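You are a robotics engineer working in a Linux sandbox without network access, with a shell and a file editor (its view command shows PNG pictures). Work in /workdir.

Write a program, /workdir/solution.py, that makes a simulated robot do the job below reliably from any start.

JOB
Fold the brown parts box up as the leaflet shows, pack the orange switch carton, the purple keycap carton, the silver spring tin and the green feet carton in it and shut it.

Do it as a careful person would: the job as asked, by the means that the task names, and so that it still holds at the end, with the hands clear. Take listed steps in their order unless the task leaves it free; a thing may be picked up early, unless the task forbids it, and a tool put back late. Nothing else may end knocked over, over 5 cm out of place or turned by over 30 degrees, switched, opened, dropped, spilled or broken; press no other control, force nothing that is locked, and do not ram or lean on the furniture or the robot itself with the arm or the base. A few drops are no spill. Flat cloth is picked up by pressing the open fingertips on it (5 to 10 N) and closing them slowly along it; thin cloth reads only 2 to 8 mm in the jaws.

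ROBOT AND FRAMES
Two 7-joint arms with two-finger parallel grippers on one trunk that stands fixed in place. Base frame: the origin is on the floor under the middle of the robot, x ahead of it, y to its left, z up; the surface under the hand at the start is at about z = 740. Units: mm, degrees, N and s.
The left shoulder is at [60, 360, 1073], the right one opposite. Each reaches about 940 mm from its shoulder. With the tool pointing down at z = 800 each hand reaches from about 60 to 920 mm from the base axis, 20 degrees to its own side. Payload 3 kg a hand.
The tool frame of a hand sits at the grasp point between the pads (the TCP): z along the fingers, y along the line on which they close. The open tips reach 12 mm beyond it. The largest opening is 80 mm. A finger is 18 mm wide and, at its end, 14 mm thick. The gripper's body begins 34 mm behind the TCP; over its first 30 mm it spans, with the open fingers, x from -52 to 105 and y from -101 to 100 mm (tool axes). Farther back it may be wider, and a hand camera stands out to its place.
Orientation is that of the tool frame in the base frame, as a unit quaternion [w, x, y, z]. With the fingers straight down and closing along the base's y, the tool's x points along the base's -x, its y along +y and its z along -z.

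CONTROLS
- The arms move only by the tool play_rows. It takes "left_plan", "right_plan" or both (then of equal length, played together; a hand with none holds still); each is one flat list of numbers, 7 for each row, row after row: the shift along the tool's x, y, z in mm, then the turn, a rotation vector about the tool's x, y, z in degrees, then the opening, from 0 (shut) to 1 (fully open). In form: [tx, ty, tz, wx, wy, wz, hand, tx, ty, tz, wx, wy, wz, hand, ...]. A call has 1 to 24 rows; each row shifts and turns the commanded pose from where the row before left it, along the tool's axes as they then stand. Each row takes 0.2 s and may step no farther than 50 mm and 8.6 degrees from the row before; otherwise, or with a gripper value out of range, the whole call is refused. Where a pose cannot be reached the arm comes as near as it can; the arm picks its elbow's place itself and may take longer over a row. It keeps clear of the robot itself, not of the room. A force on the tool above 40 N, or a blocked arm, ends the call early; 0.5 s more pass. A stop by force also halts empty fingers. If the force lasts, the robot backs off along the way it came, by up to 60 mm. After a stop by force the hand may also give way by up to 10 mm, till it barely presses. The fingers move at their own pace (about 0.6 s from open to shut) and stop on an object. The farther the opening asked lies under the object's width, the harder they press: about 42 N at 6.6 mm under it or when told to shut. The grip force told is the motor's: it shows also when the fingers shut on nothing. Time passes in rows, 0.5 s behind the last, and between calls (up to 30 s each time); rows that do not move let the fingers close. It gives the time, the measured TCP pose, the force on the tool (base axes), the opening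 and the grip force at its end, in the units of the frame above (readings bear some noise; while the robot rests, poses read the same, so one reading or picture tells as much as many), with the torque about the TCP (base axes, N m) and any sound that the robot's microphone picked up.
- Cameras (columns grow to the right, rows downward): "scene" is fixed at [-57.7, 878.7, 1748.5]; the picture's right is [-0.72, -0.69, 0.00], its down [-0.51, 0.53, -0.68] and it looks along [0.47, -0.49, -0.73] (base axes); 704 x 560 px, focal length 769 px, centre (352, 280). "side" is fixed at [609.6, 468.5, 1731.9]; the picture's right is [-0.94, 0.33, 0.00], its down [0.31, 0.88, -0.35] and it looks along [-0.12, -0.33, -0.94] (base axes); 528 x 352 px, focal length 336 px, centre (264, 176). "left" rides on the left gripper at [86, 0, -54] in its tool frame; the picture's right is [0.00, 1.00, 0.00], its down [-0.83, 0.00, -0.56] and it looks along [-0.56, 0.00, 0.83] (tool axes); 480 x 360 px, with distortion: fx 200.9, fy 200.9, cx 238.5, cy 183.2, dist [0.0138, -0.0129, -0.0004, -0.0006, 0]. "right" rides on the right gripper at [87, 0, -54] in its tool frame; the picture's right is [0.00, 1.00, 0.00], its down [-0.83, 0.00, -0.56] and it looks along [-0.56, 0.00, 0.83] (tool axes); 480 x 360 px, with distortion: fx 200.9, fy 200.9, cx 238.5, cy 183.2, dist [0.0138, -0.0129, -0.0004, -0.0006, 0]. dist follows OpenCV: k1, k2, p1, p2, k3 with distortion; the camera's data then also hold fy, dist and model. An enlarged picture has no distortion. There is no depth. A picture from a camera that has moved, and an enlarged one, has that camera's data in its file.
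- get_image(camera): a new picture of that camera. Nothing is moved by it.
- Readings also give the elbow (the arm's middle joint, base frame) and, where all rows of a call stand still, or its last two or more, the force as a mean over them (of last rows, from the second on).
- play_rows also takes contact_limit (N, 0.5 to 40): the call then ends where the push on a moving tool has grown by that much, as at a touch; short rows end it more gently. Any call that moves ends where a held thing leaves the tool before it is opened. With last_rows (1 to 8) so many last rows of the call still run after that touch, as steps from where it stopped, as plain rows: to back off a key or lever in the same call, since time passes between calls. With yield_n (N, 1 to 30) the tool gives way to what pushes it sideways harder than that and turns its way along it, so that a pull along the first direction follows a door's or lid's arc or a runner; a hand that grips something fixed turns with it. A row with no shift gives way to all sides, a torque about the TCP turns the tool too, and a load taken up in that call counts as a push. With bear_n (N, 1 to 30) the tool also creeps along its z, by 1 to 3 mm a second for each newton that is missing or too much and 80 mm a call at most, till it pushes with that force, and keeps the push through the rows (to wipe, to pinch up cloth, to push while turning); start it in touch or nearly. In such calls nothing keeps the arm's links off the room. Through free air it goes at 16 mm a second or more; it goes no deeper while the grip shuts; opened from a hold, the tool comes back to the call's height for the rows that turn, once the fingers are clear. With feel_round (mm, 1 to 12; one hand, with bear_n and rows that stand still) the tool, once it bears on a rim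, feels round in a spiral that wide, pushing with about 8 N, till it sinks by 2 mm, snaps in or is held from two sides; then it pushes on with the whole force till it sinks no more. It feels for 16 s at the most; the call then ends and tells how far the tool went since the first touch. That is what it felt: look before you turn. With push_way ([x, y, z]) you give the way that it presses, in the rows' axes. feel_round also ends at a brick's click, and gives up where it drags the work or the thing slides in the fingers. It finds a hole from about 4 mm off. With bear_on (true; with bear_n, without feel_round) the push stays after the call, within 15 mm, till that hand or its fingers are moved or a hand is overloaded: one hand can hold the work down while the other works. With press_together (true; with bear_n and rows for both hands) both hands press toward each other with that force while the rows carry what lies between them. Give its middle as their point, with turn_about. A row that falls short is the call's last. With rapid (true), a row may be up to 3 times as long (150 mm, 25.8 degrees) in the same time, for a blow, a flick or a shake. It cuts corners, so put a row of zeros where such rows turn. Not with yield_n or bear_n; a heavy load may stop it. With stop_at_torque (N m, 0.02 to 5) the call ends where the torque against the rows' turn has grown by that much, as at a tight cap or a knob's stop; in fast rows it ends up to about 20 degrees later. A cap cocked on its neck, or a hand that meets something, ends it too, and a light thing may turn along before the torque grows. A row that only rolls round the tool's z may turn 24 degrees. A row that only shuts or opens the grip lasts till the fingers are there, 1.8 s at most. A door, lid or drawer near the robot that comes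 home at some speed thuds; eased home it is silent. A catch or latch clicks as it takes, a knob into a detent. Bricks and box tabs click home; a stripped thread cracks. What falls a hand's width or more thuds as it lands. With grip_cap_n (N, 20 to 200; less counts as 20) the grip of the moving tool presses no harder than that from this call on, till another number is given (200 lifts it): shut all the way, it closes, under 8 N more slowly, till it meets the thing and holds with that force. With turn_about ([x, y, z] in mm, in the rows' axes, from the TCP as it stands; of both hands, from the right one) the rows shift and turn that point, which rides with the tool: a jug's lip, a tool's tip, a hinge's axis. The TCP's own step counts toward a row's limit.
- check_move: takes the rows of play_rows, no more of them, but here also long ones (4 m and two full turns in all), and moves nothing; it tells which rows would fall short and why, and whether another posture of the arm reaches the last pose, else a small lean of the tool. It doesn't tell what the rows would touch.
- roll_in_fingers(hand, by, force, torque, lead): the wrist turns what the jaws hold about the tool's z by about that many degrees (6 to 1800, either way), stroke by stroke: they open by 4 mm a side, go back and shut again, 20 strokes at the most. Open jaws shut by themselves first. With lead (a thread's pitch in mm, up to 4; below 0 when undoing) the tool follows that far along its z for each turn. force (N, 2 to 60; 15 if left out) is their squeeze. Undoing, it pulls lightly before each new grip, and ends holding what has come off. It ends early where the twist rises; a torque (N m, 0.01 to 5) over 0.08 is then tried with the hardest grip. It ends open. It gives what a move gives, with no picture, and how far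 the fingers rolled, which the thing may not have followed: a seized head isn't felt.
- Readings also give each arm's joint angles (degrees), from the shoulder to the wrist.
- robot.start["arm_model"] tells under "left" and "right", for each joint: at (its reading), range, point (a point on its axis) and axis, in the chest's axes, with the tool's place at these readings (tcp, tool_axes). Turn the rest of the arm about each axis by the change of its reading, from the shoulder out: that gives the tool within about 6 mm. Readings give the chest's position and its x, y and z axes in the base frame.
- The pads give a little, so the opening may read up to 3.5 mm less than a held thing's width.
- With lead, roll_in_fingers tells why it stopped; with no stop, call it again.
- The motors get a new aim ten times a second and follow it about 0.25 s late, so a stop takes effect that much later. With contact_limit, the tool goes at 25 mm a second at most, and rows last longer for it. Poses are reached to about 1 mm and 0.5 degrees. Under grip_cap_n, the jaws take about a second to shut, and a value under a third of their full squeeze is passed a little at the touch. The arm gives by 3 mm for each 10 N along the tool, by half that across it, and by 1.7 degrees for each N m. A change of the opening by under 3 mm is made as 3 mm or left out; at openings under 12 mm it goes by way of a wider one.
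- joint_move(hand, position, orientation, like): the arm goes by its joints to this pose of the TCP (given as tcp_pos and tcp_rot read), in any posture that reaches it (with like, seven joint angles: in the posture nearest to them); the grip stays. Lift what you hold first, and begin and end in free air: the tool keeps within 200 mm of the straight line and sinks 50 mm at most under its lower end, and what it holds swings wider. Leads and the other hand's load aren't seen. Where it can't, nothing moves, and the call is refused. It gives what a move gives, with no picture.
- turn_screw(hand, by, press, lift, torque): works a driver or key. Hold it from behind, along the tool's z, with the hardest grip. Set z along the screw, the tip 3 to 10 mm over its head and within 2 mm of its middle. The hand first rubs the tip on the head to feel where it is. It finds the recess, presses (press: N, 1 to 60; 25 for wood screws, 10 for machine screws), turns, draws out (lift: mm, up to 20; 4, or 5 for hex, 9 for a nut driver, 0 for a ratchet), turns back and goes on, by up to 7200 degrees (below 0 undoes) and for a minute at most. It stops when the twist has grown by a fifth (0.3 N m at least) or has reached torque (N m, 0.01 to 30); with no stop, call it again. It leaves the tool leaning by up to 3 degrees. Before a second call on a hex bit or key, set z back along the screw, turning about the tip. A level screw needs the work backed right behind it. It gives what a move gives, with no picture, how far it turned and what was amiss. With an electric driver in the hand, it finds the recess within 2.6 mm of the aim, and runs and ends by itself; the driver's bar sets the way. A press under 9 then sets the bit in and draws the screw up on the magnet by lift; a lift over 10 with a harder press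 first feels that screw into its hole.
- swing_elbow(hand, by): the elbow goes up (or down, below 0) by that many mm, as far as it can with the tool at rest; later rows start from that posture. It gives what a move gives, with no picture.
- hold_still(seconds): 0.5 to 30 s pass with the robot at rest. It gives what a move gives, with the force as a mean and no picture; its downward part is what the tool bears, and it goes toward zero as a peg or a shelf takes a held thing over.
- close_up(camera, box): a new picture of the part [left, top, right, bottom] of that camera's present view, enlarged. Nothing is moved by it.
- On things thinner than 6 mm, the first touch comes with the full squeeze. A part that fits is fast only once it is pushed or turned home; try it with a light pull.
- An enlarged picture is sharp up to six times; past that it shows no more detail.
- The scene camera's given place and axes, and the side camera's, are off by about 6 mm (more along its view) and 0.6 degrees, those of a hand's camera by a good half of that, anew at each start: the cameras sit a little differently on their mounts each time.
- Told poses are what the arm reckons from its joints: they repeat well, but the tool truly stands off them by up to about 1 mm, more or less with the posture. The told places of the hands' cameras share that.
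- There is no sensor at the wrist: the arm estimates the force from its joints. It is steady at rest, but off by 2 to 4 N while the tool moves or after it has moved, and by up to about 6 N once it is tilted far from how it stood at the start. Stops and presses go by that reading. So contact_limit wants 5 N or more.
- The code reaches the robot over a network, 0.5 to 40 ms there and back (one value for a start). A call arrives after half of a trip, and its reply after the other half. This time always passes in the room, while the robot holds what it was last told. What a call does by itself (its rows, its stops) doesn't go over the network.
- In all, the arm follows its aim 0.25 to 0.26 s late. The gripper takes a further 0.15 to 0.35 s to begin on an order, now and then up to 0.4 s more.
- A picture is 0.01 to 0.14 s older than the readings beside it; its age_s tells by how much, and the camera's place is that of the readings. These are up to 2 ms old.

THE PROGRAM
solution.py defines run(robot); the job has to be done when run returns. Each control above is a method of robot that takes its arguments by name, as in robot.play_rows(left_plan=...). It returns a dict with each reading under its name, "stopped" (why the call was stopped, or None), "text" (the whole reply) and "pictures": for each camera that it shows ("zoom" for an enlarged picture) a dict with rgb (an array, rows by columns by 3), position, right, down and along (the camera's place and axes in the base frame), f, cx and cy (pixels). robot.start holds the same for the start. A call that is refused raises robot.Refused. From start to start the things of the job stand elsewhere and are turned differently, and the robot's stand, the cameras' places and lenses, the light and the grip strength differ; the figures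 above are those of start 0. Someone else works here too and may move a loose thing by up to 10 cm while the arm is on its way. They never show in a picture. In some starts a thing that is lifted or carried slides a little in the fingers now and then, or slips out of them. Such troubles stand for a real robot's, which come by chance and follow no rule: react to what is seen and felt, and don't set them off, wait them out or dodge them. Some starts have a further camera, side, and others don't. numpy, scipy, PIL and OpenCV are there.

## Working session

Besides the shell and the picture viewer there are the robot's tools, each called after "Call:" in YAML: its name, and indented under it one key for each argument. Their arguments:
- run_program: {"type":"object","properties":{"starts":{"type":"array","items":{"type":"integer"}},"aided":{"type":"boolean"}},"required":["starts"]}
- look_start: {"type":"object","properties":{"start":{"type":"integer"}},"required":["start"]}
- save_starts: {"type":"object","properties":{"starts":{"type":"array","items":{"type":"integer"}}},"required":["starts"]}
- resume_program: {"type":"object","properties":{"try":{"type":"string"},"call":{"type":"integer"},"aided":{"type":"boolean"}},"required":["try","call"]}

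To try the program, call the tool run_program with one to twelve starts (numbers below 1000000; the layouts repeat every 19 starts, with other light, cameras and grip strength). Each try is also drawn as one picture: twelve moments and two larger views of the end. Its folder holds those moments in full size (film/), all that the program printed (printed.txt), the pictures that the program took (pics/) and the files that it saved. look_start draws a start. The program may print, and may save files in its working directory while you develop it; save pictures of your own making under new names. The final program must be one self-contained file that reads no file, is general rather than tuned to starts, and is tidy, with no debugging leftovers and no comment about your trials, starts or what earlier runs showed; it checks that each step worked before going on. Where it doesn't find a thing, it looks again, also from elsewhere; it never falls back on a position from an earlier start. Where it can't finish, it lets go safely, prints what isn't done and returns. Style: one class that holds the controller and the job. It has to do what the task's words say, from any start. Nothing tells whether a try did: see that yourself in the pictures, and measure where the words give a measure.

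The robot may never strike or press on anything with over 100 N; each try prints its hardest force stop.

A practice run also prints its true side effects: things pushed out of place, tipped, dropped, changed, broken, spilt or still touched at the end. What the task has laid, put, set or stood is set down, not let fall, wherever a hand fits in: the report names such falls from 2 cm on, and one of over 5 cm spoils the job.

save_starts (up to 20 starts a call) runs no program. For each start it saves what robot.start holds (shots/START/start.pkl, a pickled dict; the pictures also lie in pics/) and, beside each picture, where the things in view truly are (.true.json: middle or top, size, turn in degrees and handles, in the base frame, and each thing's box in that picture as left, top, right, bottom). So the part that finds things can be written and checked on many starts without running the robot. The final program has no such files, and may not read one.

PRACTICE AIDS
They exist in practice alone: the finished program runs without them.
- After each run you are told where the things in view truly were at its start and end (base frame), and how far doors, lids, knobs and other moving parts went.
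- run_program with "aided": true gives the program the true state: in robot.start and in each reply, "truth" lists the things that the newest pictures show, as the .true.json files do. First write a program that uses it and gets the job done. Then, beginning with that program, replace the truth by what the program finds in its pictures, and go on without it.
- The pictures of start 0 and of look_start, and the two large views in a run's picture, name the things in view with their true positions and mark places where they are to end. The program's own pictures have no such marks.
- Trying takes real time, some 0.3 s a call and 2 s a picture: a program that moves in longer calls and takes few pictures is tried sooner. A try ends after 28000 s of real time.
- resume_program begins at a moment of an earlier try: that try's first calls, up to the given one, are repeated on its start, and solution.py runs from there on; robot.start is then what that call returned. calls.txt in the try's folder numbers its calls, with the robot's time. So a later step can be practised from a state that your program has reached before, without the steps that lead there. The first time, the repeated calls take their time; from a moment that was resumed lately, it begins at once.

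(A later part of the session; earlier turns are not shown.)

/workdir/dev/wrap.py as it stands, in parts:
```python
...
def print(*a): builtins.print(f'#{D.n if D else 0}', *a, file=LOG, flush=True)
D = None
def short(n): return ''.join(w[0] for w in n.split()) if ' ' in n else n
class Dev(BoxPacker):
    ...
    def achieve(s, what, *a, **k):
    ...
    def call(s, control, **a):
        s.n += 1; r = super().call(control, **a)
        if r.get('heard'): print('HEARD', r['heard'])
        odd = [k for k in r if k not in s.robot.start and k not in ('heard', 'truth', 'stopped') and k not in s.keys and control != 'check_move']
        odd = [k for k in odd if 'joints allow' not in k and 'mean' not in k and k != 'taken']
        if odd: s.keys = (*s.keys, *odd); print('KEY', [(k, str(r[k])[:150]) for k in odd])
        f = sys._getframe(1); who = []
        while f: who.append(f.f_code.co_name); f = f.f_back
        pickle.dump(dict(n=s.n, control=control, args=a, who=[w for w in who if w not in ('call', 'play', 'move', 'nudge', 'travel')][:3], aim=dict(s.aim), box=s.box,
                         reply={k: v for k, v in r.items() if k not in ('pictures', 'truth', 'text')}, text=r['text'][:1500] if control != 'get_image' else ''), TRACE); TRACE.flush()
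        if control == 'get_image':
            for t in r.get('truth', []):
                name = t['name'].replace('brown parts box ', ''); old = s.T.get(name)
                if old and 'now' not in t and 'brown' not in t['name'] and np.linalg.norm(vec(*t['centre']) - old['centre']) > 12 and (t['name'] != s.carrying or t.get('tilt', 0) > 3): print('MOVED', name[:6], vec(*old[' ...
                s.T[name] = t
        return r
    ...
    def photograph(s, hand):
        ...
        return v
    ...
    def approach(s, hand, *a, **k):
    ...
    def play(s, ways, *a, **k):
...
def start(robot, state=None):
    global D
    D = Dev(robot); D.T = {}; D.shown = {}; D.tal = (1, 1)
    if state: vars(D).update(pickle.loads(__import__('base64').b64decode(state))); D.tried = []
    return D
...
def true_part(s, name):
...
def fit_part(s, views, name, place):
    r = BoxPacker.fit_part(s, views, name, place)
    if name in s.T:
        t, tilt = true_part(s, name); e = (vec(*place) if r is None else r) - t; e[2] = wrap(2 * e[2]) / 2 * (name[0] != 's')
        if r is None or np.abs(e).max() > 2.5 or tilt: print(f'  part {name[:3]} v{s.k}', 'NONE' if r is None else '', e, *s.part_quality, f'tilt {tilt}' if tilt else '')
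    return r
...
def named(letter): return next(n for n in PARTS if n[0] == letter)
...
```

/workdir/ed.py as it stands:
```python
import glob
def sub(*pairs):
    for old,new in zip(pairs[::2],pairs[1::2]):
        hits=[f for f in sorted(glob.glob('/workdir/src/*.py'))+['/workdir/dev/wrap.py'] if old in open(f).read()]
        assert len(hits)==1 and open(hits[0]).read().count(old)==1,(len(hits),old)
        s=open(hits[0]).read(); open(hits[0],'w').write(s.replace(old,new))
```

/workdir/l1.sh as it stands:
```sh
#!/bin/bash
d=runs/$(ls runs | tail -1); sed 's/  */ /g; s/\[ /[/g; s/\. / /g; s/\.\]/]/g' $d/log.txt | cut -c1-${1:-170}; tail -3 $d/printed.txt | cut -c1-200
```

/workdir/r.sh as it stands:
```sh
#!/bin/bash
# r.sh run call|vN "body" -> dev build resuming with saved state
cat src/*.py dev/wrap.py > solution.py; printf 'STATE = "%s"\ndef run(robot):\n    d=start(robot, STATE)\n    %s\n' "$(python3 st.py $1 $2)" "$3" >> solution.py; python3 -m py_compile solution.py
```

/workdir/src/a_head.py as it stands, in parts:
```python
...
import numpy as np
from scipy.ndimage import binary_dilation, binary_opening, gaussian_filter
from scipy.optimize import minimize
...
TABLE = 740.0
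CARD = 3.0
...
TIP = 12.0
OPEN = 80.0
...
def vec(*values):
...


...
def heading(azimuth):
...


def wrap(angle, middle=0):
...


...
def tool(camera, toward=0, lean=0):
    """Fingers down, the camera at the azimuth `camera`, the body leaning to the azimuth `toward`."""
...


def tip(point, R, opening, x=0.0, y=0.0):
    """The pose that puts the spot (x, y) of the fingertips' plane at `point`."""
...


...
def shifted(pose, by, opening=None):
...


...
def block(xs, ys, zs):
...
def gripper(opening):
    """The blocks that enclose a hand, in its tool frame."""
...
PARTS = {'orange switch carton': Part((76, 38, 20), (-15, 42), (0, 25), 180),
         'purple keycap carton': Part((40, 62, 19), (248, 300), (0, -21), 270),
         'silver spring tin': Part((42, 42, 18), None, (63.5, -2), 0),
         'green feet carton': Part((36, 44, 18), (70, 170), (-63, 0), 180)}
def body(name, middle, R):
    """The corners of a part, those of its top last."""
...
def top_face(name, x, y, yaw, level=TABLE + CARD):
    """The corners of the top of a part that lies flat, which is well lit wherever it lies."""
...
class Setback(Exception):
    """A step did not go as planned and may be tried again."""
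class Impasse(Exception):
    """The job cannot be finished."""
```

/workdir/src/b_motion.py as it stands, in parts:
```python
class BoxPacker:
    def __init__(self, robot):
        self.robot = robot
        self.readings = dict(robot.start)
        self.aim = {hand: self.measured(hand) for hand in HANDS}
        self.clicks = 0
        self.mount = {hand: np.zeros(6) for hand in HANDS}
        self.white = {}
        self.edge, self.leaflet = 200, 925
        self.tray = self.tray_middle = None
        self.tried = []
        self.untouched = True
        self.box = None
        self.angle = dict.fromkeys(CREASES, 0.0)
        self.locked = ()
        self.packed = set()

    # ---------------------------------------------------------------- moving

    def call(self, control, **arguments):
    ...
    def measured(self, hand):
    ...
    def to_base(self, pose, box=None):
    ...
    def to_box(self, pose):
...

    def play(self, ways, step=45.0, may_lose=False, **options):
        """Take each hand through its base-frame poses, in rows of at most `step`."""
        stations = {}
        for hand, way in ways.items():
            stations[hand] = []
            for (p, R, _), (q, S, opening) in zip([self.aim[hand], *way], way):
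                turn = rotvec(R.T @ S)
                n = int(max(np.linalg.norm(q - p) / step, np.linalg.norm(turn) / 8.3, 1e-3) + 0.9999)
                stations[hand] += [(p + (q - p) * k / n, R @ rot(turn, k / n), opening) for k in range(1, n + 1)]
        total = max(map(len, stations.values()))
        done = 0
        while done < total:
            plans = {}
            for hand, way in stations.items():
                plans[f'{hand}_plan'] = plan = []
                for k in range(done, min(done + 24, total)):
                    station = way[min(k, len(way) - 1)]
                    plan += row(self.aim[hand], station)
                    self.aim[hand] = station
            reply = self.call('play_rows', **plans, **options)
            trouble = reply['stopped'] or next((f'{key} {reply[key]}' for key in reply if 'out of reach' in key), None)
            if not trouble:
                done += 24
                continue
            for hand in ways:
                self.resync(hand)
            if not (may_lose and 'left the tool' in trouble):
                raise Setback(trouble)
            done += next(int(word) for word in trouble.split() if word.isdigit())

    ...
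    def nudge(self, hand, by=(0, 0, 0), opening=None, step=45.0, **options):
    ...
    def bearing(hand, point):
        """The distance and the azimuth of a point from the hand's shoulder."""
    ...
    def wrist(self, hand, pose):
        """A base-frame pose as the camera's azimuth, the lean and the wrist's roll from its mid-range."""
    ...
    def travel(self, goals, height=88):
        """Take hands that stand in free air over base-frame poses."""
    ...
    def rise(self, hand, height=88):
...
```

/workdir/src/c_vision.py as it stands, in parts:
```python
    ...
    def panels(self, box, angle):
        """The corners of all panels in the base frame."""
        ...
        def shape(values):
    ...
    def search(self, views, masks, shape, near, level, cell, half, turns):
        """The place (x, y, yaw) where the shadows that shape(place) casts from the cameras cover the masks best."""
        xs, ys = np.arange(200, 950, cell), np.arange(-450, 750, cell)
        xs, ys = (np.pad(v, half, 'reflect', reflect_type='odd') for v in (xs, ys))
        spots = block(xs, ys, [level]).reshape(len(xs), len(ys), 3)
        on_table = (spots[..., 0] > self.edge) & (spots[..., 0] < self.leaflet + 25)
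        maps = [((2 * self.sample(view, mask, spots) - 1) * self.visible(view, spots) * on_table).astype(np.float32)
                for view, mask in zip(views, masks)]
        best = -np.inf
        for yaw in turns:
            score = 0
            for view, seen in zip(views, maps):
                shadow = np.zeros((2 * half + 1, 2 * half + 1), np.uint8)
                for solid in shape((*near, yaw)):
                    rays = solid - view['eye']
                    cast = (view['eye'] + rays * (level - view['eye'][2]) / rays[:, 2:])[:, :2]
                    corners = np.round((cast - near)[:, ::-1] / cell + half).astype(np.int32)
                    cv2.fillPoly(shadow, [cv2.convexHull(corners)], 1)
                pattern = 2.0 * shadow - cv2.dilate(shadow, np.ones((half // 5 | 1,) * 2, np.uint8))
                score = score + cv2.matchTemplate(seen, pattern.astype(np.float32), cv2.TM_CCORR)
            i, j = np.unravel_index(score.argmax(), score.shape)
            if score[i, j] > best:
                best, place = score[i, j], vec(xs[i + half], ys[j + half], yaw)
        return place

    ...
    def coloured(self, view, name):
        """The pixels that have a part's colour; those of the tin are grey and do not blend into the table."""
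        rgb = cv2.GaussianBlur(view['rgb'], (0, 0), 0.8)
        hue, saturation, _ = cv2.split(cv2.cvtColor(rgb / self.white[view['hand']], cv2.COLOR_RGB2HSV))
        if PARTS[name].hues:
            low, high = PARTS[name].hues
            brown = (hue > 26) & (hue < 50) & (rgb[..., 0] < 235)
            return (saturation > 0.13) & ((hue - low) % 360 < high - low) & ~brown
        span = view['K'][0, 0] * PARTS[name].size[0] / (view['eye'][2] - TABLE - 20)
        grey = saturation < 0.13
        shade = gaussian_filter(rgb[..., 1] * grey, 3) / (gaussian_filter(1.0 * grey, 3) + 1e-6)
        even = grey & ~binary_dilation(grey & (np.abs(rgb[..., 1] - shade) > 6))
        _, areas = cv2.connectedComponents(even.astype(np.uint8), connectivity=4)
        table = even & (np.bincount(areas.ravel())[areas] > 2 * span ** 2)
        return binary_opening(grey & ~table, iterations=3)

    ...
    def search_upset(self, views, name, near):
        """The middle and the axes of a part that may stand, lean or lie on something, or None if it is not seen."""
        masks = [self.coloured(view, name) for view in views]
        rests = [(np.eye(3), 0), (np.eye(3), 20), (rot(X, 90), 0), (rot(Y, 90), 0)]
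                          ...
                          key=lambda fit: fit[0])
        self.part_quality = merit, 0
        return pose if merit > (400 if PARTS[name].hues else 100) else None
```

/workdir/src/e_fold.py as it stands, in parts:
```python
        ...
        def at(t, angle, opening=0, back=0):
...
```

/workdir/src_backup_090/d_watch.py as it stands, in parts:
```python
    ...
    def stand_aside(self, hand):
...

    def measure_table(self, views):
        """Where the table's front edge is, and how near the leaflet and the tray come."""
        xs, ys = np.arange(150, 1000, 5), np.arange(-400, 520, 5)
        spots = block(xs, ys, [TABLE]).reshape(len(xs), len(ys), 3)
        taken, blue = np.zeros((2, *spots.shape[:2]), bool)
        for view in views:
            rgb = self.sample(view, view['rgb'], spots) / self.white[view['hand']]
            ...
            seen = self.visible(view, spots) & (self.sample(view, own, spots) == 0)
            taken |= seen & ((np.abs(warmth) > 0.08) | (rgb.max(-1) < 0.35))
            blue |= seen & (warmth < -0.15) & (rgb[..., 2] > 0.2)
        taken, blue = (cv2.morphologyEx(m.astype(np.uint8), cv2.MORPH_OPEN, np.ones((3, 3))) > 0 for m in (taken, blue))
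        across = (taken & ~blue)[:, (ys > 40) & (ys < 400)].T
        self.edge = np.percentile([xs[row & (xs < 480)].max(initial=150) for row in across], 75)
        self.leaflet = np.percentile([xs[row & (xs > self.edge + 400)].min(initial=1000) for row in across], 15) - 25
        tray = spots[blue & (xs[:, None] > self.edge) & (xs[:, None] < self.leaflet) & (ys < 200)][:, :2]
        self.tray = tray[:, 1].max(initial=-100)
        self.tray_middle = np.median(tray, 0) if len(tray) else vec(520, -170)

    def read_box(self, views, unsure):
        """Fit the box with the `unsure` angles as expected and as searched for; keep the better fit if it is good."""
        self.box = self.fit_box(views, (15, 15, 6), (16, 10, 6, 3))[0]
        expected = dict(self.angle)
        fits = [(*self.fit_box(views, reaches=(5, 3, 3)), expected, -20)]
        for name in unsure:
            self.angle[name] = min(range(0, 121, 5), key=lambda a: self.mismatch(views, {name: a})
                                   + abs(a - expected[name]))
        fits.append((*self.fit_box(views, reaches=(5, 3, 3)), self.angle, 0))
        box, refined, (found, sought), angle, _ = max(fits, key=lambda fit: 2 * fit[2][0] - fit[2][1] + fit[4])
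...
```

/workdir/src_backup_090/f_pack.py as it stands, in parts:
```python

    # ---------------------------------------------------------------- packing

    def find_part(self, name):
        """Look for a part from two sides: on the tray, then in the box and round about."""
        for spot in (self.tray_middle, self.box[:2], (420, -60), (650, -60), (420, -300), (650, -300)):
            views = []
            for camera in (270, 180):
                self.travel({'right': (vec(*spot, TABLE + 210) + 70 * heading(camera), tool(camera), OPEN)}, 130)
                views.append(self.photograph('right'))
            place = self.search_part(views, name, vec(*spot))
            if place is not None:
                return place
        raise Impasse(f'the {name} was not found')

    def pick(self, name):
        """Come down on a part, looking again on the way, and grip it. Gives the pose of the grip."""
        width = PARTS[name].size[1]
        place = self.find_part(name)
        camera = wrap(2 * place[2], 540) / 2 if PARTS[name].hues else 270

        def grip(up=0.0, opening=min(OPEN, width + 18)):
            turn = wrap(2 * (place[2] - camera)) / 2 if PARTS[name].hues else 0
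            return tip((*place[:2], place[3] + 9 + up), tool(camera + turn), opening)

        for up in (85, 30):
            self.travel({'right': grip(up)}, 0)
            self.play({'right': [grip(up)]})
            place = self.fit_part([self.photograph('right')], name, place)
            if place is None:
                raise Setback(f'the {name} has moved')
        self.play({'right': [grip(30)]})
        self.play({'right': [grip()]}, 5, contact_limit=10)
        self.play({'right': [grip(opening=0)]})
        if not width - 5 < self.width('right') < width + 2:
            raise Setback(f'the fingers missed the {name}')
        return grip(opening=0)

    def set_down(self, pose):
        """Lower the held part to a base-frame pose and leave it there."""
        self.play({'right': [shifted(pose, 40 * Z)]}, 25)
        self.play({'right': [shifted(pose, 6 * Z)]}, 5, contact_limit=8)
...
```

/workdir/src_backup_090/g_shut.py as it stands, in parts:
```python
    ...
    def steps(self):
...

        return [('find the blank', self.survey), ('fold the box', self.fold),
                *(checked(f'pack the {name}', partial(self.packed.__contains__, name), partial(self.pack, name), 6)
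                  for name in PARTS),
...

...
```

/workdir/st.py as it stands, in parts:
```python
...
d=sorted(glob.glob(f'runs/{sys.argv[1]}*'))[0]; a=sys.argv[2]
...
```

View /workdir/tmp/a.png

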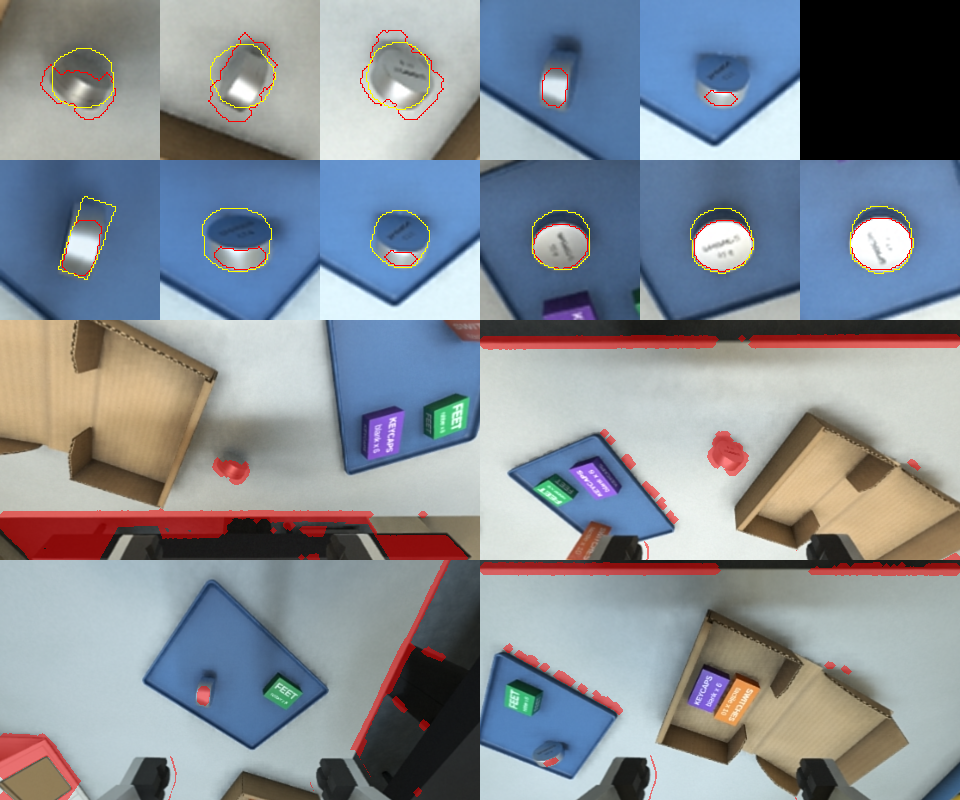

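```bash
cd /workdir && cat > tmp/e7.py <<'EOF'
from ed import sub
sub("binary_opening(grey & ~table, iterations=3)","binary_opening(grey & ~table, iterations=2)",
"(spots[..., 0] > self.edge) & (spots[..., 0] < self.leaflet + 25)","(spots[..., 0] > self.edge + 15) & (spots[..., 0] < self.leaflet + 10)",
"(400 if PARTS[name].hues else 100)","(400 if PARTS[name].hues else 80)",
"binary_opening, gaussian_filter","binary_opening, distance_transform_edt, gaussian_filter",
"        self.packed = set()\n","        self.packed = set()\n        self.last_seen = None\n        self.missed = []\n",
'''    def measure_table(self, views):
        """Where the table's front edge is, and how near the leaflet and the tray come."""
        xs, ys = np.arange(150, 1000, 5), np.arange(-400, 520, 5)
        spots = block(xs, ys, [TABLE]).reshape(len(xs), len(ys), 3)
        taken, blue = np.zeros((2, *spots.shape[:2]), bool)
''','''    def map_table(self, views):
        """The axes of a grid on the table, and its cells that are seen beside the box, that are taken, that are blue."""
        xs, ys = np.arange(150, 1000, 5), np.arange(-400, 520, 5)
        spots = block(xs, ys, [TABLE]).reshape(len(xs), len(ys), 3)
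        known, taken, blue = np.zeros((3, *spots.shape[:2]), bool)
''','''            taken |= seen & ((np.abs''','''            known |= seen
            taken |= seen & ((np.abs''',
'''        taken, blue = (cv2.morphologyEx(m.astype(np.uint8), cv2.MORPH_OPEN, np.ones((3, 3))) > 0 for m in (taken, blue))
''','''        return xs, ys, known, binary_opening(taken, np.ones((3, 3))), binary_opening(blue, np.ones((3, 3)))

    def measure_table(self, views):
        """Where the table's front edge is, and how near the leaflet and the tray come."""
        xs, ys, _, taken, blue = self.map_table(views)
''','''        tray = spots[blue & (xs[:, None] > self.edge) & (xs[:, None] < self.leaflet) & (ys < 200)][:, :2]
''','''        i, j = np.nonzero(blue & (xs[:, None] > self.edge) & (xs[:, None] < self.leaflet) & (ys < 200))
        tray = np.column_stack([xs[i], ys[j]])
''','''else vec(520, -170)
''','''else vec(520, -170)

    def free_spot(self, views, near):
        """A spot with bare table all round it, handy for the right arm and not far from `near`."""
        xs, ys, known, taken, _ = self.map_table(views)
        x, y = np.meshgrid(xs, ys, indexing='ij')
        room = 5 * distance_transform_edt(known & ~taken & (x > self.edge) & (x < self.leaflet))
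        handy = (x > 400) & (x < 700) & (y > -300) & (y < self.box[1])
        best = np.argmax(100 * handy + np.minimum(room, 90) - 0.05 * np.hypot(x - near[0], y - near[1]))
        return vec(x.flat[best], y.flat[best], TABLE)
''')
open('src/f_pack.py','w').write('''
    # ---------------------------------------------------------------- packing

    def look_down(self, spot, camera):
        self.travel({'right': (vec(*spot[:2], TABLE + 210) + 70 * heading(camera), tool(camera), OPEN)}, 130)
        return self.photograph('right')

    def find_part(self, name):
        """Look for a part where it was last, on the tray, in the box and round about, till it is seen lying flat."""
        spots = [self.tray_middle, self.box[:2], (420, -60), (650, -60), (420, -300), (650, -300)]
        if self.last_seen is not None:
            spots.insert(0, np.clip(self.last_seen[:2], (420, -300), (650, 170)))
        for spot in spots:
            views = [self.look_down(spot, camera) for camera in (180, 270)]
            place = self.search_part(views, name, vec(*spot))
            if place is not None and len(self.missed) < 2:
                return place
            views.append(self.look_down(spot, 360))
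            pose = self.search_upset(views, name, vec(*spot))
            if pose:
                self.lay_out(name, views, *pose)
                raise Setback(f'the {name} first had to be laid out flat')
        raise Impasse(f'the {name} was not found')

    def best_grip(self, name, views, middle, R):
        """The grip from above on a part lying any way that best clears the box and the other parts."""
        places = {part: self.search_part(views, part, middle[:2]) for part in PARTS if part != name}
        solids = self.panels(self.box, self.angle)
        solids += [top_face(part, *place) for part, place in places.items() if place is not None]
        edges = np.vstack([np.linspace(a, b, 40) for solid in solids for a, b in itertools.combinations(solid, 2)])
        spans = list(zip(R.T, PARTS[name].size))
        if not PARTS[name].hues:
            spans += [(heading(azimuth), PARTS[name].size[0]) for azimuth in range(0, 180, 20)]
        point = vec(*middle[:2], max(middle[2] - 3, body(name, middle, R)[:, 2].max() - 33, TABLE + 8))
        choices = []
        for (axis, span), margin in itertools.product(spans, (30, 18, 8)):
            camera = wrap(2 * np.degrees(np.arctan2(-axis[0], axis[1])), 540) / 2
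            pose = tip(point, tool(camera), min(OPEN, span + margin))
            local = (edges - pose[0]) @ pose[1]
            clashes = sum(((local < part.max(0) + 1).all(1) & (local > part.min(0) - 1)[:, :2].all(1)).sum()
                          for part in gripper(pose[2]))
            repeats = sum(abs(pose[1][:, 1] @ missed[1][:, 1]) > 0.9 for missed in self.missed)
            choices.append((3 * clashes ** 0.5 + 40 * axis[2] ** 2 + 0.05 * span + 5 * repeats + 40 / (pose[2] - span), pose))
        return min(choices, key=lambda choice: choice[0])[1]

    def lower(self, pose, step=5):
        """Come down to a base-frame pose or till something is touched. Gives the height that is left."""
        self.play({'right': [pose]}, step, may_touch=True, contact_limit=9)
        return self.measured('right')[0][2] - pose[0][2]

    def release(self):
        self.nudge('right', opening=min(OPEN, self.width('right') + 8))
        self.rise('right', 100)

    def lay_out(self, name, views, middle, R):
        """Take a part that stands, leans or is hemmed in to a free spot, and there tip it over if it stands."""
        grip = self.best_grip(name, views, middle, R)
        tall = np.ptp(body(name, middle, R)[:, 2])
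        self.last_seen = middle
        self.missed.append(grip)
        self.travel({'right': grip}, 130)
        self.play({'right': [shifted(grip, 35 * Z)]})
        if self.lower(grip) > 12:
            raise Setback(f'the fingers cannot get round the {name}')
        self.nudge('right', opening=0)
        if self.width('right') < 13:
            raise Setback(f'the fingers missed the {name}')
        self.missed = []
        thin = grip[1][:, int(self.width('right') < 27)]
        self.last_seen = self.free_spot(views, middle)
        foot = self.last_seen - 0.3 * tall * thin
        self.travel({'right': tip(foot, grip[1], 0)}, grip[0][2] + 70 - TABLE)
        self.play({'right': [tip(foot + (tall / 2 + 15) * Z, grip[1], 0)]}, 25)
        self.lower(tip(foot + 3 * Z, grip[1], 0), 3)
        self.release()
        start, end = (tip(foot + max(27, tall - 12) * Z + way * thin, grip[1], 0) for way in (-45, 8))
        self.travel({'right': start}, 120)
        self.play({'right': [start, end]}, 15)
        self.rise('right', 120)

    def pick(self, name):
        """Come down on a part, looking again on the way, and grip it. Gives the pose of the grip."""
        width = PARTS[name].size[1]
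        self.last_seen = place = self.find_part(name)
        camera = wrap(2 * (place[2] if PARTS[name].hues else self.box[2]), 540) / 2

        def grip(up=0.0, opening=min(OPEN, width + 18)):
            turn = wrap(2 * (place[2] - camera)) / 2 if PARTS[name].hues else 0
            return tip((*place[:2], place[3] + 9 + up), tool(camera + turn), opening)

        self.missed.append(grip())
        for up in (85, 30):
            self.travel({'right': grip(up)}, 0)
            self.play({'right': [grip(up)]})
            place = self.fit_part([self.photograph('right')], name, place)
            if place is None:
                raise Setback(f'the {name} has moved')
        self.play({'right': [grip(30)]})
        if self.lower(grip()) > 3:
            raise Setback(f'the fingers cannot get round the {name}')
        self.play({'right': [grip(opening=0)]})
        if not self.holds(name):
            raise Setback(f'the fingers missed the {name}')
        self.missed = []
        return grip(opening=0)

    def holds(self, name):
        return -5 < self.width('right') - PARTS[name].size[1] < 2

    def set_down(self, pose):
        """Lower the held part to a base-frame pose and leave it there."""
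        self.play({'right': [shifted(pose, 40 * Z)]}, 25)
        left = self.lower(shifted(pose, 6 * Z))
        if left > 5:
            raise Setback('something is in the way')
        if left < 1.5:
            self.play({'right': [shifted(pose, -Z)]}, 2)
        self.release()

    def pack(self, name):
        part = PARTS[name]
        self.stand_aside('left')
        grip = self.pick(name)
        goal = tip((*part.place, CARD + 9), tool(part.turn), 0)
        try:
            self.approach('right', goal, 90)
            if not self.holds(name):
                raise Setback(f'the {name} has slipped')
            self.set_down(self.to_base(goal))
        except Setback:
            if self.width('right') > 13:
                self.travel({'right': grip}, 90)
                self.lower(shifted(grip, -5 * Z), 4)
                self.release()
            self.last_seen = self.measured('right')[0]
            raise
        self.last_seen = place = vec(*self.at((*part.place, 0))[:2], self.box[2] + part.turn, TABLE + CARD)
        self.nudge('right', opening=OPEN)
        seen = self.fit_part([self.photograph('right')], name, place)
        if seen is None or np.linalg.norm(seen[:2] - place[:2]) > 8:
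            raise Setback(f'the {name} does not lie in its place')
        self.packed.add(name)
        self.last_seen = None
''')
sub("def play(self, ways, step=45.0, may_lose=False, **options):","def play(self, ways, step=45.0, may_lose=False, may_touch=False, **options):",
"""            if not (may_lose and""","""            if may_touch and 'as much as was asked' in trouble:
                return
            if not (may_lose and""", "partial(self.pack, name), 6)","partial(self.pack, name), 10)",
"if state: vars(D).update(pickle.loads(__import__('base64').b64decode(state))); D.tried = []","if state: vars(D).update(pickle.loads(__import__('base64').b64decode(state))); D.tried = []")
EOF
PYTHONPATH=$PYTHONPATH:. python3 tmp/e7.py
cat >> dev/wrap.py <<'EOF'
def search_upset(s, views, name, near):
    r = BoxPacker.search_upset(s, views, name, near); t = s.T[name]
    print(f'  upset {name[:3]} v{s.k}', *([r[0] - t['centre'], 'tilt %.0f/%d' % (np.degrees(np.arccos(abs(r[1][2, 2]))), t['tilt'])] if r else ['NONE']), int(s.part_quality[0]))
    return r
def best_grip(s, name, *a):
    s.quiet = True; g = BoxPacker.best_grip(s, name, *a); s.quiet = False; print('  grip', round(s.wrist('right', g)[0]), g[2], 'z', round(g[0][2] - 752)); return g
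def search_part(s, views, name, near):
    q = getattr(s, 'quiet', 0); s.quiet = True; r = BoxPacker.search_part(s, views, name, near); s.quiet = q
    if not q and name in s.T:
        t, tilt = true_part(s, name)
        if r is None or tilt or np.abs((r - t)[[0, 1, 3]]).max() > 3: print(f'  flat {name[:3]} v{s.k}', 'NONE' if r is None else (r - t)[[0, 1, 3]], f'tilt {tilt}')
    return r
Dev.search_upset = search_upset; Dev.best_grip = best_grip; Dev.search_part = search_part
def packed(d, letter):
    name = named(letter); d.packed.discard(name); d.last_seen = d.measured('right')[0]; d.missed = []
    try: d.achieve('pack ' + letter, lambda: name in d.packed, partial(d.pack, name), 6)
    except Impasse as e: print('IMPASSE', e)
    t = d.T[name]; print('END', letter, d.to_box((vec(*t['centre']), np.eye(3), 0))[0], t['tilt'])
EOF
python3 - <<'EOF'
from ed import sub
sub("    if name in s.T:\n        t, tilt = true_part(s, name); e","    if name in s.T and not getattr(s, 'quiet', 0):\n        t, tilt = true_part(s, name); e")
sub("odd = [k for k in odd if 'joints allow' not in k","odd = [k for k in odd if 'joints allow' not in k and 'stopped in' not in k")
sub("""        print(f"v{s.k} {short(s.step or t)}""","""        if odd or ch or not s.step.startswith('pack'): print(f"v{s.k} {short(s.step or t)}""")
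EOF
./r.sh 090_start12 379 "d.shown=d.angle; drop(d,'o',lambda p:p,62,66,180,(),330); packed(d,'o'); drop(d,'p',at_part(d,'g',(25,22)),42,0,0); packed(d,'p'); drop(d,'s',lambda p:d.at((-30,-140,0)),42,66,180,(),330); packed(d,'s'); drop(d,'g',lambda p:d.at((-45,-50,0)),90,0,0); packed(d,'g')"
```

```text
(no output)
```

Call:
resume_program:
  try: "090_start12"
  call: 379
  aided: true

```text
start 12: the program ran to its end; ended at 1427 s after 527 calls; force stops 0; side effects: pb feet was dropped, not set down; green feet carton was let fall 7 cm into its place; picture: runs/093_start12/film.png
truly, at the start (base frame, mm): brown parts box middle [597.0, 182.0, 741.0], turned -14.0 degrees; orange switch carton middle [589.0, -192.0, 754.0], turned -155.0 degrees; brown parts box inside top [597.0, 184.0, 743.0], turned -14.0 degrees; purple keycap carton middle [472.0, -156.0, 753.0], turned -162.0 degrees; silver spring tin middle [565.0, -119.0, 753.0], turned -158.0 degrees; green feet carton middle [496.0, -229.0, 753.0], turned -152.0 degrees; brown parts box lid middle [637.0, 344.0, 741.0], turned to -0.0 degrees (shut 90.0, open 0.0); brown parts box back wall middle [617.0, 266.0, 741.0], turned to -0.0 degrees (shut 90.0, open 0.0); brown parts box lid flap middle [655.0, 419.0, 741.0], turned to 0.0 degrees (shut 90.0, open 0.0); brown parts box left lid wing middle [531.0, 373.0, 741.0], turned to 0.0 degrees (shut 90.0, open 0.0); brown parts box right lid wing middle [744.0, 321.0, 741.0], turned to 0.0 degrees (shut 90.0, open 0.0); brown parts box left back ear middle [500.0, 294.0, 741.0], turned to 0.0 degrees (shut 90.0, open 0.0); brown parts box right back ear middle [735.0, 236.0, 741.0], turned to 0.0 degrees (shut 90.0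, open 0.0); blue order tray middle [533.0, -173.0, 746.0], turned -158.0 degrees; brown parts box left side middle [479.0, 211.0, 741.0], turned to 0.0 degrees (shut 90.0, open 0.0); brown parts box right side middle [714.0, 153.0, 741.0], turned to 0.0 degrees (shut 90.0, open 0.0)
truly, at the end (base frame, mm): brown parts box middle [544.0, 53.0, 741.0], turned -51.0 degrees; orange switch carton middle [567.0, 69.0, 753.0], turned -56.0 degrees; brown parts box inside top [545.0, 55.0, 743.0], turned -51.0 degrees; purple keycap carton middle [524.0, 46.0, 752.0], turned 124.0 degrees; silver spring tin middle [406.0, -59.0, 749.0], turned -9.0 degrees; green feet carton middle [493.0, 103.0, 752.0], turned 127.0 degrees; brown parts box left lid wing middle [610.0, 225.0, 787.0], turned to 91.9 degrees (shut 90.0, open 0.0); brown parts box wall top middle [498.0, 17.0, 791.0], turned to 86.8 degrees (shut 90.0, open 0.0); brown parts box right side middle [605.0, -22.0, 766.0], turned to 89.1 degrees (shut 90.0, open 0.0); brown parts box inner wall middle [501.0, 19.0, 767.0], turned to 92.3 degrees (shut 90.0, open 0.0); brown parts box front wall middle [496.0, 14.0, 766.0], turned to 89.4 degrees (shut 90.0, open 0.0); brown parts box lid flap middle [715.0, 193.0, 808.0], turned to 59.1 degrees (shut 90.0, open 0.0); blue order tray middle [533.0, -173.0, 746.0], turned -158.0 degrees; brown parts box right back ear middle [635.0, 38.0, 766.0], turned to 83.7 degrees (shut 90.0, open 0.0); brown parts box left back ear middle [548.0, 147.0, 766.0], turned to 81.3 degrees (shut 90.0, open 0.0); brown parts box lid middle [670.0, 157.0, 769.0], turned to 8.3 degrees (shut 90.0, open 0.0)
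truly, parts that move: brown parts box lid turns from 90 (shut) to 0 (open) degrees: -0 at the start, -0 to 9.5 on the way, 8.3 at the end; brown parts box back wall turns from 90 (shut) to 0 (open) degrees: -0 at the start, -0 to 11.1 on the way, 10.9 at the end; brown parts box lid flap turns from 90 (shut) to 0 (open) degrees: 0 at the start, 0 to 59.7 on the way, 59.1 at the end; brown parts box left lid wing turns from 90 (shut) to 0 (open) degrees: 0 at the start, 0 to 92.3 on the way, 91.9 at the end; brown parts box right lid wing turns from 90 (shut) to 0 (open) degrees: 0 at the start, 0 to 90.1 on the way, 89.4 at the end; brown parts box left back ear turns from 90 (shut) to 0 (open) degrees: 0 at the start, 0 to 85.6 on the way, 81.3 at the end; brown parts box right back ear turns from 90 (shut) to 0 (open) degrees: 0 at the start, 0 to 85.5 on the way, 83.7 at the end; brown parts box left side turns from 90 (shut) to 0 (open) degrees: 0 at the start, 0 to 90.3 on the way, 90.1 at the end
```

```bash
cd /workdir && ./l1.sh
```

```text
#24 MOVED orange [589 -192 754] [597 -197 782] -18.0 90
#24 DROP o v5 [597.0, -197.0, 782.0] -18.0 90
#30 flat ora v7 NONE tilt 90
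#32 upset ora v8 [-0.8 -0.5 -0.4] tilt 89/90 2280
#32 grip 241 50 z 47
#44 pack o: the orange switch carton first had to be laid out flat
#50 MOVED orange [597 -197 782] [421 6 750] 151.0 180
#58 flat ora v12 [-0 -0.2 -0.7] tilt 180
#61 part ora v13 [0.4 -1.6 -0.9 -0.7] 58 58 1.0 tilt 180
#64 part ora v14 [0.5 -1.6 -0.7 -0.7] 51 58 1.0 tilt 180
#70 MOVED orange [421 6 750] [512 172 820] -26.0 180
#78 MOVED orange [512 172 820] [512 172 753] -26.0 180
#78 part ora v17 [0.3 1 -0.3 -0 ] 57 57 1.0 tilt 180
#83 END o [1 24.9 13 ] 180
#103 MOVED purple [472 -156 753] [526 -204 766] -162.0 22
#103 DROP p v24 [526.0, -204.0, 766.0] -162.0 22
#108 flat pur v26 NONE tilt 22
#110 upset pur v27 [0.6 -0.2 -0.6] tilt 22/22 1574
#110 grip 200 70 z 22
#114 pack p: the fingers missed the purple keycap carton
#120 MOVED purple [526 -204 766] [560 -196 753] -155.0 0
#136 pack p: the fingers cannot get round the purple keycap carton
#152 upset pur v38 [0.6 0.1 1.9] tilt 4/0 1983
#152 grip 206 70 z 12
#164 pack p: the purple keycap carton first had to be laid out flat
#170 MOVED purple [560 -196 753] [466 -2 749] -154.0 0
#202 END p [-0.3 -20.4 12 ] 0
#221 OFF r run [0.6 1.9 6.2] 3.1
#222 OFF r drop [0.5 2 6.2] 3.0
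#225 MOVED orange [512 172 753] [500 177 753] -27.0 180
#225 MOVED purple [491 132 752] [479 137 752] 153.0 0
#225 MOVED silver [565 -119 753] [438 53 761] -124.0 85
#225 DROP s v54 [438.0, 53.0, 761.0] -124.0 85
#231 flat sil v56 NONE tilt 85
#233 upset sil v57 [-3.9 -5.4 -3.1] tilt 18/85 932
#233 grip 270 72 z 15
#245 pack s: the silver spring tin first had to be laid out flat
#251 MOVED silver [438 53 761] [402 30 761] -139.0 96
#254 v59 ps [488,155,-27] wt=87/80 iw=92/99
#259 flat sil v61 NONE tilt 96
#261 upset sil v62 [-5.5 0.6 -3.6] tilt 16/96 1130
#261 grip 270 72 z 14
#273 pack s: the silver spring tin first had to be laid out flat
#279 MOVED silver [402 30 761] [399 -3 761] -28.0 85
#287 flat sil v66 NONE tilt 85
#289 upset sil v67 [-0.5 0.4 10 ] tilt 1/85 822
#289 grip 270 72 z 28
#301 pack s: the silver spring tin first had to be laid out flat
#307 MOVED silver [399 -3 761] [408 -20 761] 1.0 85
#315 flat sil v71 NONE tilt 85
#317 upset sil v72 [-5.8 1.2 -8.1] tilt 2/85 850
#317 grip 270 72 z 10
#329 pack s: the silver spring tin first had to be laid out flat
#343 flat sil v76 NONE tilt 85
#345 upset sil v77 [-1.9 2.2 -3.1] tilt 18/85 921
#345 grip 270 72 z 15
#357 pack s: the silver spring tin first had to be laid out flat
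#363 MOVED silver [405 -28 761] [406 -59 749] -9.0 180
#371 flat sil v81 [-0.1 0.1 -3.1] tilt 180
#374 part sil v82 NONE [-0.1 0.1 -0 -3.1] 23 36 0.25 tilt 180
#374 pack s: the silver spring tin has moved
#383 IMPASSE could not pack s
#383 END s [25.3 -228 9 ] 180
#403 MOVED green [496 -229 753] [421 177 752] 146.0 180
#403 DROP g v89 [421.0, 177.0, 752.0] 146.0 180
#408 flat gre v91 [0.9 -0.5 -1 ] tilt 180
#411 part gre v92 [0 0.2 -0.5 -1 ] 40 40 1.0 tilt 180
#414 part gre v93 [-0.2 0.1 -0.6 -1 ] 27 27 1.0 tilt 180
#416 pack g: the fingers cannot get round the green feet carton
#430 flat gre v97 [-0.1 -0 -0.7] tilt 180
#433 part gre v98 [-0.7 0.5 -0.6 -0.8] 40 40 1.0 tilt 180
#436 part gre v99 [-1.3 0.3 -0.5 -0.8] 27 27 0.99 tilt 180
#438 pack g: the fingers cannot get round the green feet carton
#452 flat gre v103 [0.2 0.8 -1.1] tilt 180
#454 upset gre v104 [-0.8 0.1 2.1] tilt 4/180 1297
#454 grip 236 74 z 11
#458 pack g: the fingers missed the green feet carton
#464 MOVED orange [501 178 753] [523 158 753] -33.0 180
#464 MOVED purple [479 138 752] [496 120 752] 150.0 0
#464 MOVED green [422 177 752] [443 161 752] 138.0 180
#472 flat gre v108 [-0.1 -0.5 -0 ] tilt 180
#474 upset gre v109 [-0.8 -0.3 2.1] tilt 6/180 1336
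#474 grip 228 74 z 11
#478 pack g: the fingers missed the green feet carton
#484 MOVED orange [523 158 753] [539 130 753] -52.0 180
#484 MOVED purple [496 120 752] [501 87 752] 131.0 0
#484 MOVED green [443 161 752] [459 141 752] 129.0 180
#492 flat gre v113 [-0.5 0 -0.6] tilt 180
#494 upset gre v114 [-0.7 0.2 2.2] tilt 6/180 1362
#494 grip 222 62 z 11
#498 pack g: the fingers missed the green feet carton
#504 MOVED orange [539 130 753] [552 93 753] -54.0 180
#504 MOVED purple [501 87 752] [513 64 752] 127.0 0
#504 MOVED green [459 141 752] [477 122 752] 127.0 180
#512 flat gre v118 [-0.9 -1.4 0.9] tilt 180
#514 upset gre v119 [-0.6 -0.1 3.7] tilt 10/180 1406
#514 grip 219 74 z 13
#518 pack g: the fingers missed the green feet carton
#524 MOVED orange [552 93 753] [567 69 753] -56.0 180
#524 MOVED purple [513 64 752] [524 46 752] 124.0 0
#524 MOVED green [477 122 752] [493 103 752] 127.0 180
#527 IMPASSE could not pack g
#527 END g [-70.3 -7.8 12 ] 180
```

```bash
cd /workdir && python3 tr.py 093 112 117 | cut -c1-130;  python3 tr.py 093 456 461 | cut -c1-130; for n in 237 265 293 321 349; do python3 tr.py 093 $n $n | cut -c1-100; done; python3 tr.py 093 238 245 | cut -c1-100;
```

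```text
#112 lay_out r2 [180 -306 57] lag[-0.6 -0.4 0.6] w69.7 F[-2 0 2]
#113 lower r7 [180 -306 22] lag[0 -0 0.5] w69.7 F[-0 -0 2]
#114 lay_out r1 [180 -306 22] lag[-0.1 0.2 0.7] w0.0 F[-0 -1 2]
#115 let_go l1 [-238 370 218] lag[0.4 -0.3 -0.5] w79.6 F[0 0 -0]
#116 let_go r1 [180 -306 22] lag[-0.2 0.1 0.7] w14.0 F[-1 -0 2]
#117 let_go r2 [180 -306 37] lag[-0.3 0.2 0.4] w14.0 F[0 -1 1]
#456 lay_out r2 [-70 -12 46] lag[0.3 0.1 1.3] w74.1 F[-0 -0 -1]
#457 lower r7 [-70 -12 11] lag[0.3 1 10.7] w74.1 F[-1 -1 0] stopped:stopped in row 7 (right hand): the force on the tool changed b
#458 lay_out r1 [-70 -11 22] lag[-0.4 -1.4 0.1] w2.5 F[-1 -2 5]
#459 let_go l1 [-233 365 218] lag[0.4 0.4 0.3] w79.6 F[0 1 1]
#460 let_go r1 [-70 -11 22] lag[-0.5 -1.4 -0.5] w16.6 F[-2 -0 0]
#461 let_go r2 [-70 -11 37] lag[-0.3 -0.6 -1.6] w16.6 F[-0 -1 0]
#237 lay_out r1 [-14 -121 15] lag[-0.5 -0.4 -0.4] w17.5 F[-1 1 0]
#265 lay_out r1 [-24 -152 14] lag[-0.3 0.4 -0.5] w17.5 F[-0 1 0]
#293 lay_out r1 [-7 -181 28] lag[0.2 -0 -0.6] w39.1 F[-1 -0 -0]
#321 lay_out r1 [3 -194 10] lag[-0.3 -0.1 -0.7] w40.2 F[-2 1 1]
#349 lay_out r1 [7 -200 15] lag[-0.5 0.4 0] w40.2 F[1 -1 0]
#238 lay_out r3 [-7 -159 85] lag[-0.4 -0.6 0.3] w17.5 F[1 1 -1]
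#239 lay_out r3 [-7 -159 30] lag[-0 -0.5 0] w17.5 F[0 -1 -2]
#240 lower r9 [-7 -159 3] lag[0 -0.8 11.4] w17.5 F[0 -2 1] stopped:stopped in row 7 (right hand): th
#241 release r1 [-7 -160 14] lag[0 0 -0.2] w25.3 F[-0 -1 -0]
#242 rise r2 [-7 -160 88] lag[-0.8 0.2 -0.3] w25.3 F[-1 -0 -1]
#243 lay_out r3 [33 -140 108] lag[-1 0.1 -0.3] w0.0 F[-0 -1 -1]
#244 lay_out r10 [-14 -163 27] lag[0.5 0.3 -0.3] w0.0 F[1 1 1]
#245 rise r2 [-14 -163 108] lag[-0.4 0.1 -0.2] w0.0 F[0 1 -1]
```

```bash
cd /workdir && ls runs/090_start2 | grep -v '^[vs][0-9]'; cat runs/090_start2/printed.txt | tail -3; tail -3 runs/090_start2/calls.txt
```

```text
calls.txt
film
film.png
log.txt
pics
printed.txt
solution.py
trace.pkl
536 898.9 s play_rows
537 899.6 s play_rows
538 900.6 s play_rows
```

```bash
cd /workdir && cat > tmp/e8.py <<'EOF'
from ed import sub
s=open('src/f_pack.py').read()
a=s.index("            local = (edges - pose[0])"); b=s.index("    def lower(")
s=s[:a]+'''            x, y, z = ((edges - pose[0]) @ pose[1]).T
            fingers = (np.abs(x) < 11) & (np.abs(y) < pose[2] / 2 + np.interp(z, (-34, TIP), (26, 15))) & (z < TIP)
            clashes = (fingers | (np.abs(x) < 22) & (np.abs(y) < 102) & (z < -34)).sum()
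            repeats = sum(abs(pose[1][:, 1] @ missed[1][:, 1]) > 0.9 for missed in self.missed)
            awkward = 40 * axis[2] ** 2 + 40 / (pose[2] - span) + 2 * (span < 27)
            choices.append((3 * clashes ** 0.5 + 3 * repeats + awkward, pose))
        return min(choices, key=lambda choice: choice[0])[1]

'''+s[b:]
a=s.index("    def release("); b=s.index("    def pick(")
s=s[:a]+'''    def release(self):
        self.nudge('right', opening=min(OPEN, self.width('right') + 8))
        self.rise('right', 100)

    def lay_out(self, name, views, middle, R):
        """Take a part that stands, leans or is hemmed in to a free spot, and lean it over there if it may stand."""
        tin = not PARTS[name].hues
        grip = self.best_grip(name, views, middle, R)
        spot = self.free_spot([*views, self.look_down(self.tray_middle, 270)], middle, on_tray=tin)
        self.last_seen = middle
        self.missed.append(grip)
        self.travel({'right': grip}, 130)
        self.play({'right': [shifted(grip, 35 * Z)]})
        if self.lower(grip) > 7:
            raise Setback(f'the fingers cannot get round the {name}')
        self.nudge('right', opening=0)
        if self.width('right') < 13:
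            raise Setback(f'the fingers missed the {name}')
        self.missed, self.last_seen = [], spot
        if self.width('right') < 27:
            down = tip(spot + 50 * Z, tool(315, 225, 42), 0)
        else:
            down = tip(spot + 7 * Z, tool(315, 135, 48 if tin or abs(R[2, 2]) < 0.7 else 0), 0)
        self.travel({'right': down}, grip[0][2] + 75 - TABLE)
        self.play({'right': [(vec(*down[0][:2], TABLE + 65), down[1], 0)]}, 25)
        self.lower(down, 4)
        self.nudge('right', opening=OPEN)
        self.nudge('right', -50 * down[1][:, 2], step=15)
        self.rise('right', 130)

'''+s[b:]
open('src/f_pack.py','w').write(s)
sub('''            place = self.fit_part([self.photograph('right')], name, place)
            if place is None:
                raise Setback(f'the {name} has moved')
''','''            seen = self.fit_part([self.photograph('right')], name, place)
            if seen is None and len(self.missed) == 1:
                raise Setback(f'the {name} has moved')
            place = place if seen is None else seen
''',"opening=min(OPEN, width + 18)):","opening=width + 13):",
'''    def free_spot(self, views, near):
        """A spot with bare table all round it, handy for the right arm and not far from `near`."""
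        xs, ys, known, taken, _ = self.map_table(views)
''','''    def free_spot(self, views, near, on_tray):
        """A spot with bare table or tray all round it, handy for the right arm and not far from `near`."""
        xs, ys, known, taken, blue = self.map_table(views)
''','''distance_transform_edt(known & ~taken & (x > self.edge) & (x < self.leaflet))
        handy = (x > 400) & (x < 700) & (y > -300) & (y < self.box[1])
        best = np.argmax(100 * handy + np.minimum(room, 90)''','''distance_transform_edt((blue if on_tray else known & ~taken) & (x > self.edge) & (x < self.leaflet))
        handy = (self.bearing('right', (x, y))[0] > 440) & (x < 700) & (y > -300) & (y < self.box[1])
        best = np.argmax(40 * handy + np.minimum(room, 90)''')
sub("if r is None or np.abs(e).max() > 2.5 or tilt:","if r is None or np.abs(e).max() > 2.5 or tilt % 180:","if r is None or tilt or","if r is None or tilt % 180 or",
"and (t['name'] != s.carrying or t.get('tilt', 0) > 3)","and (t['name'] != s.carrying or t.get('tilt', 0) % 180 > 3) and t['name'] not in s.packed")
EOF
PYTHONPATH=$PYTHONPATH:. python3 tmp/e8.py
./r.sh 090_start12 379 "d.shown=d.angle; drop(d,'o',lambda p:d.at((20,-10,0)),88,66,180,(),335); packed(d,'o'); drop(d,'p',at_part(d,'g',(25,22)),42,0,0); packed(d,'p'); drop(d,'s',lambda p:d.at((-30,-160,0)),42,66,180,(),330); packed(d,'s'); drop(d,'g',lambda p:d.at((-45,25,0)),60,0,0); packed(d,'g')"
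```

```text
(no output)
```

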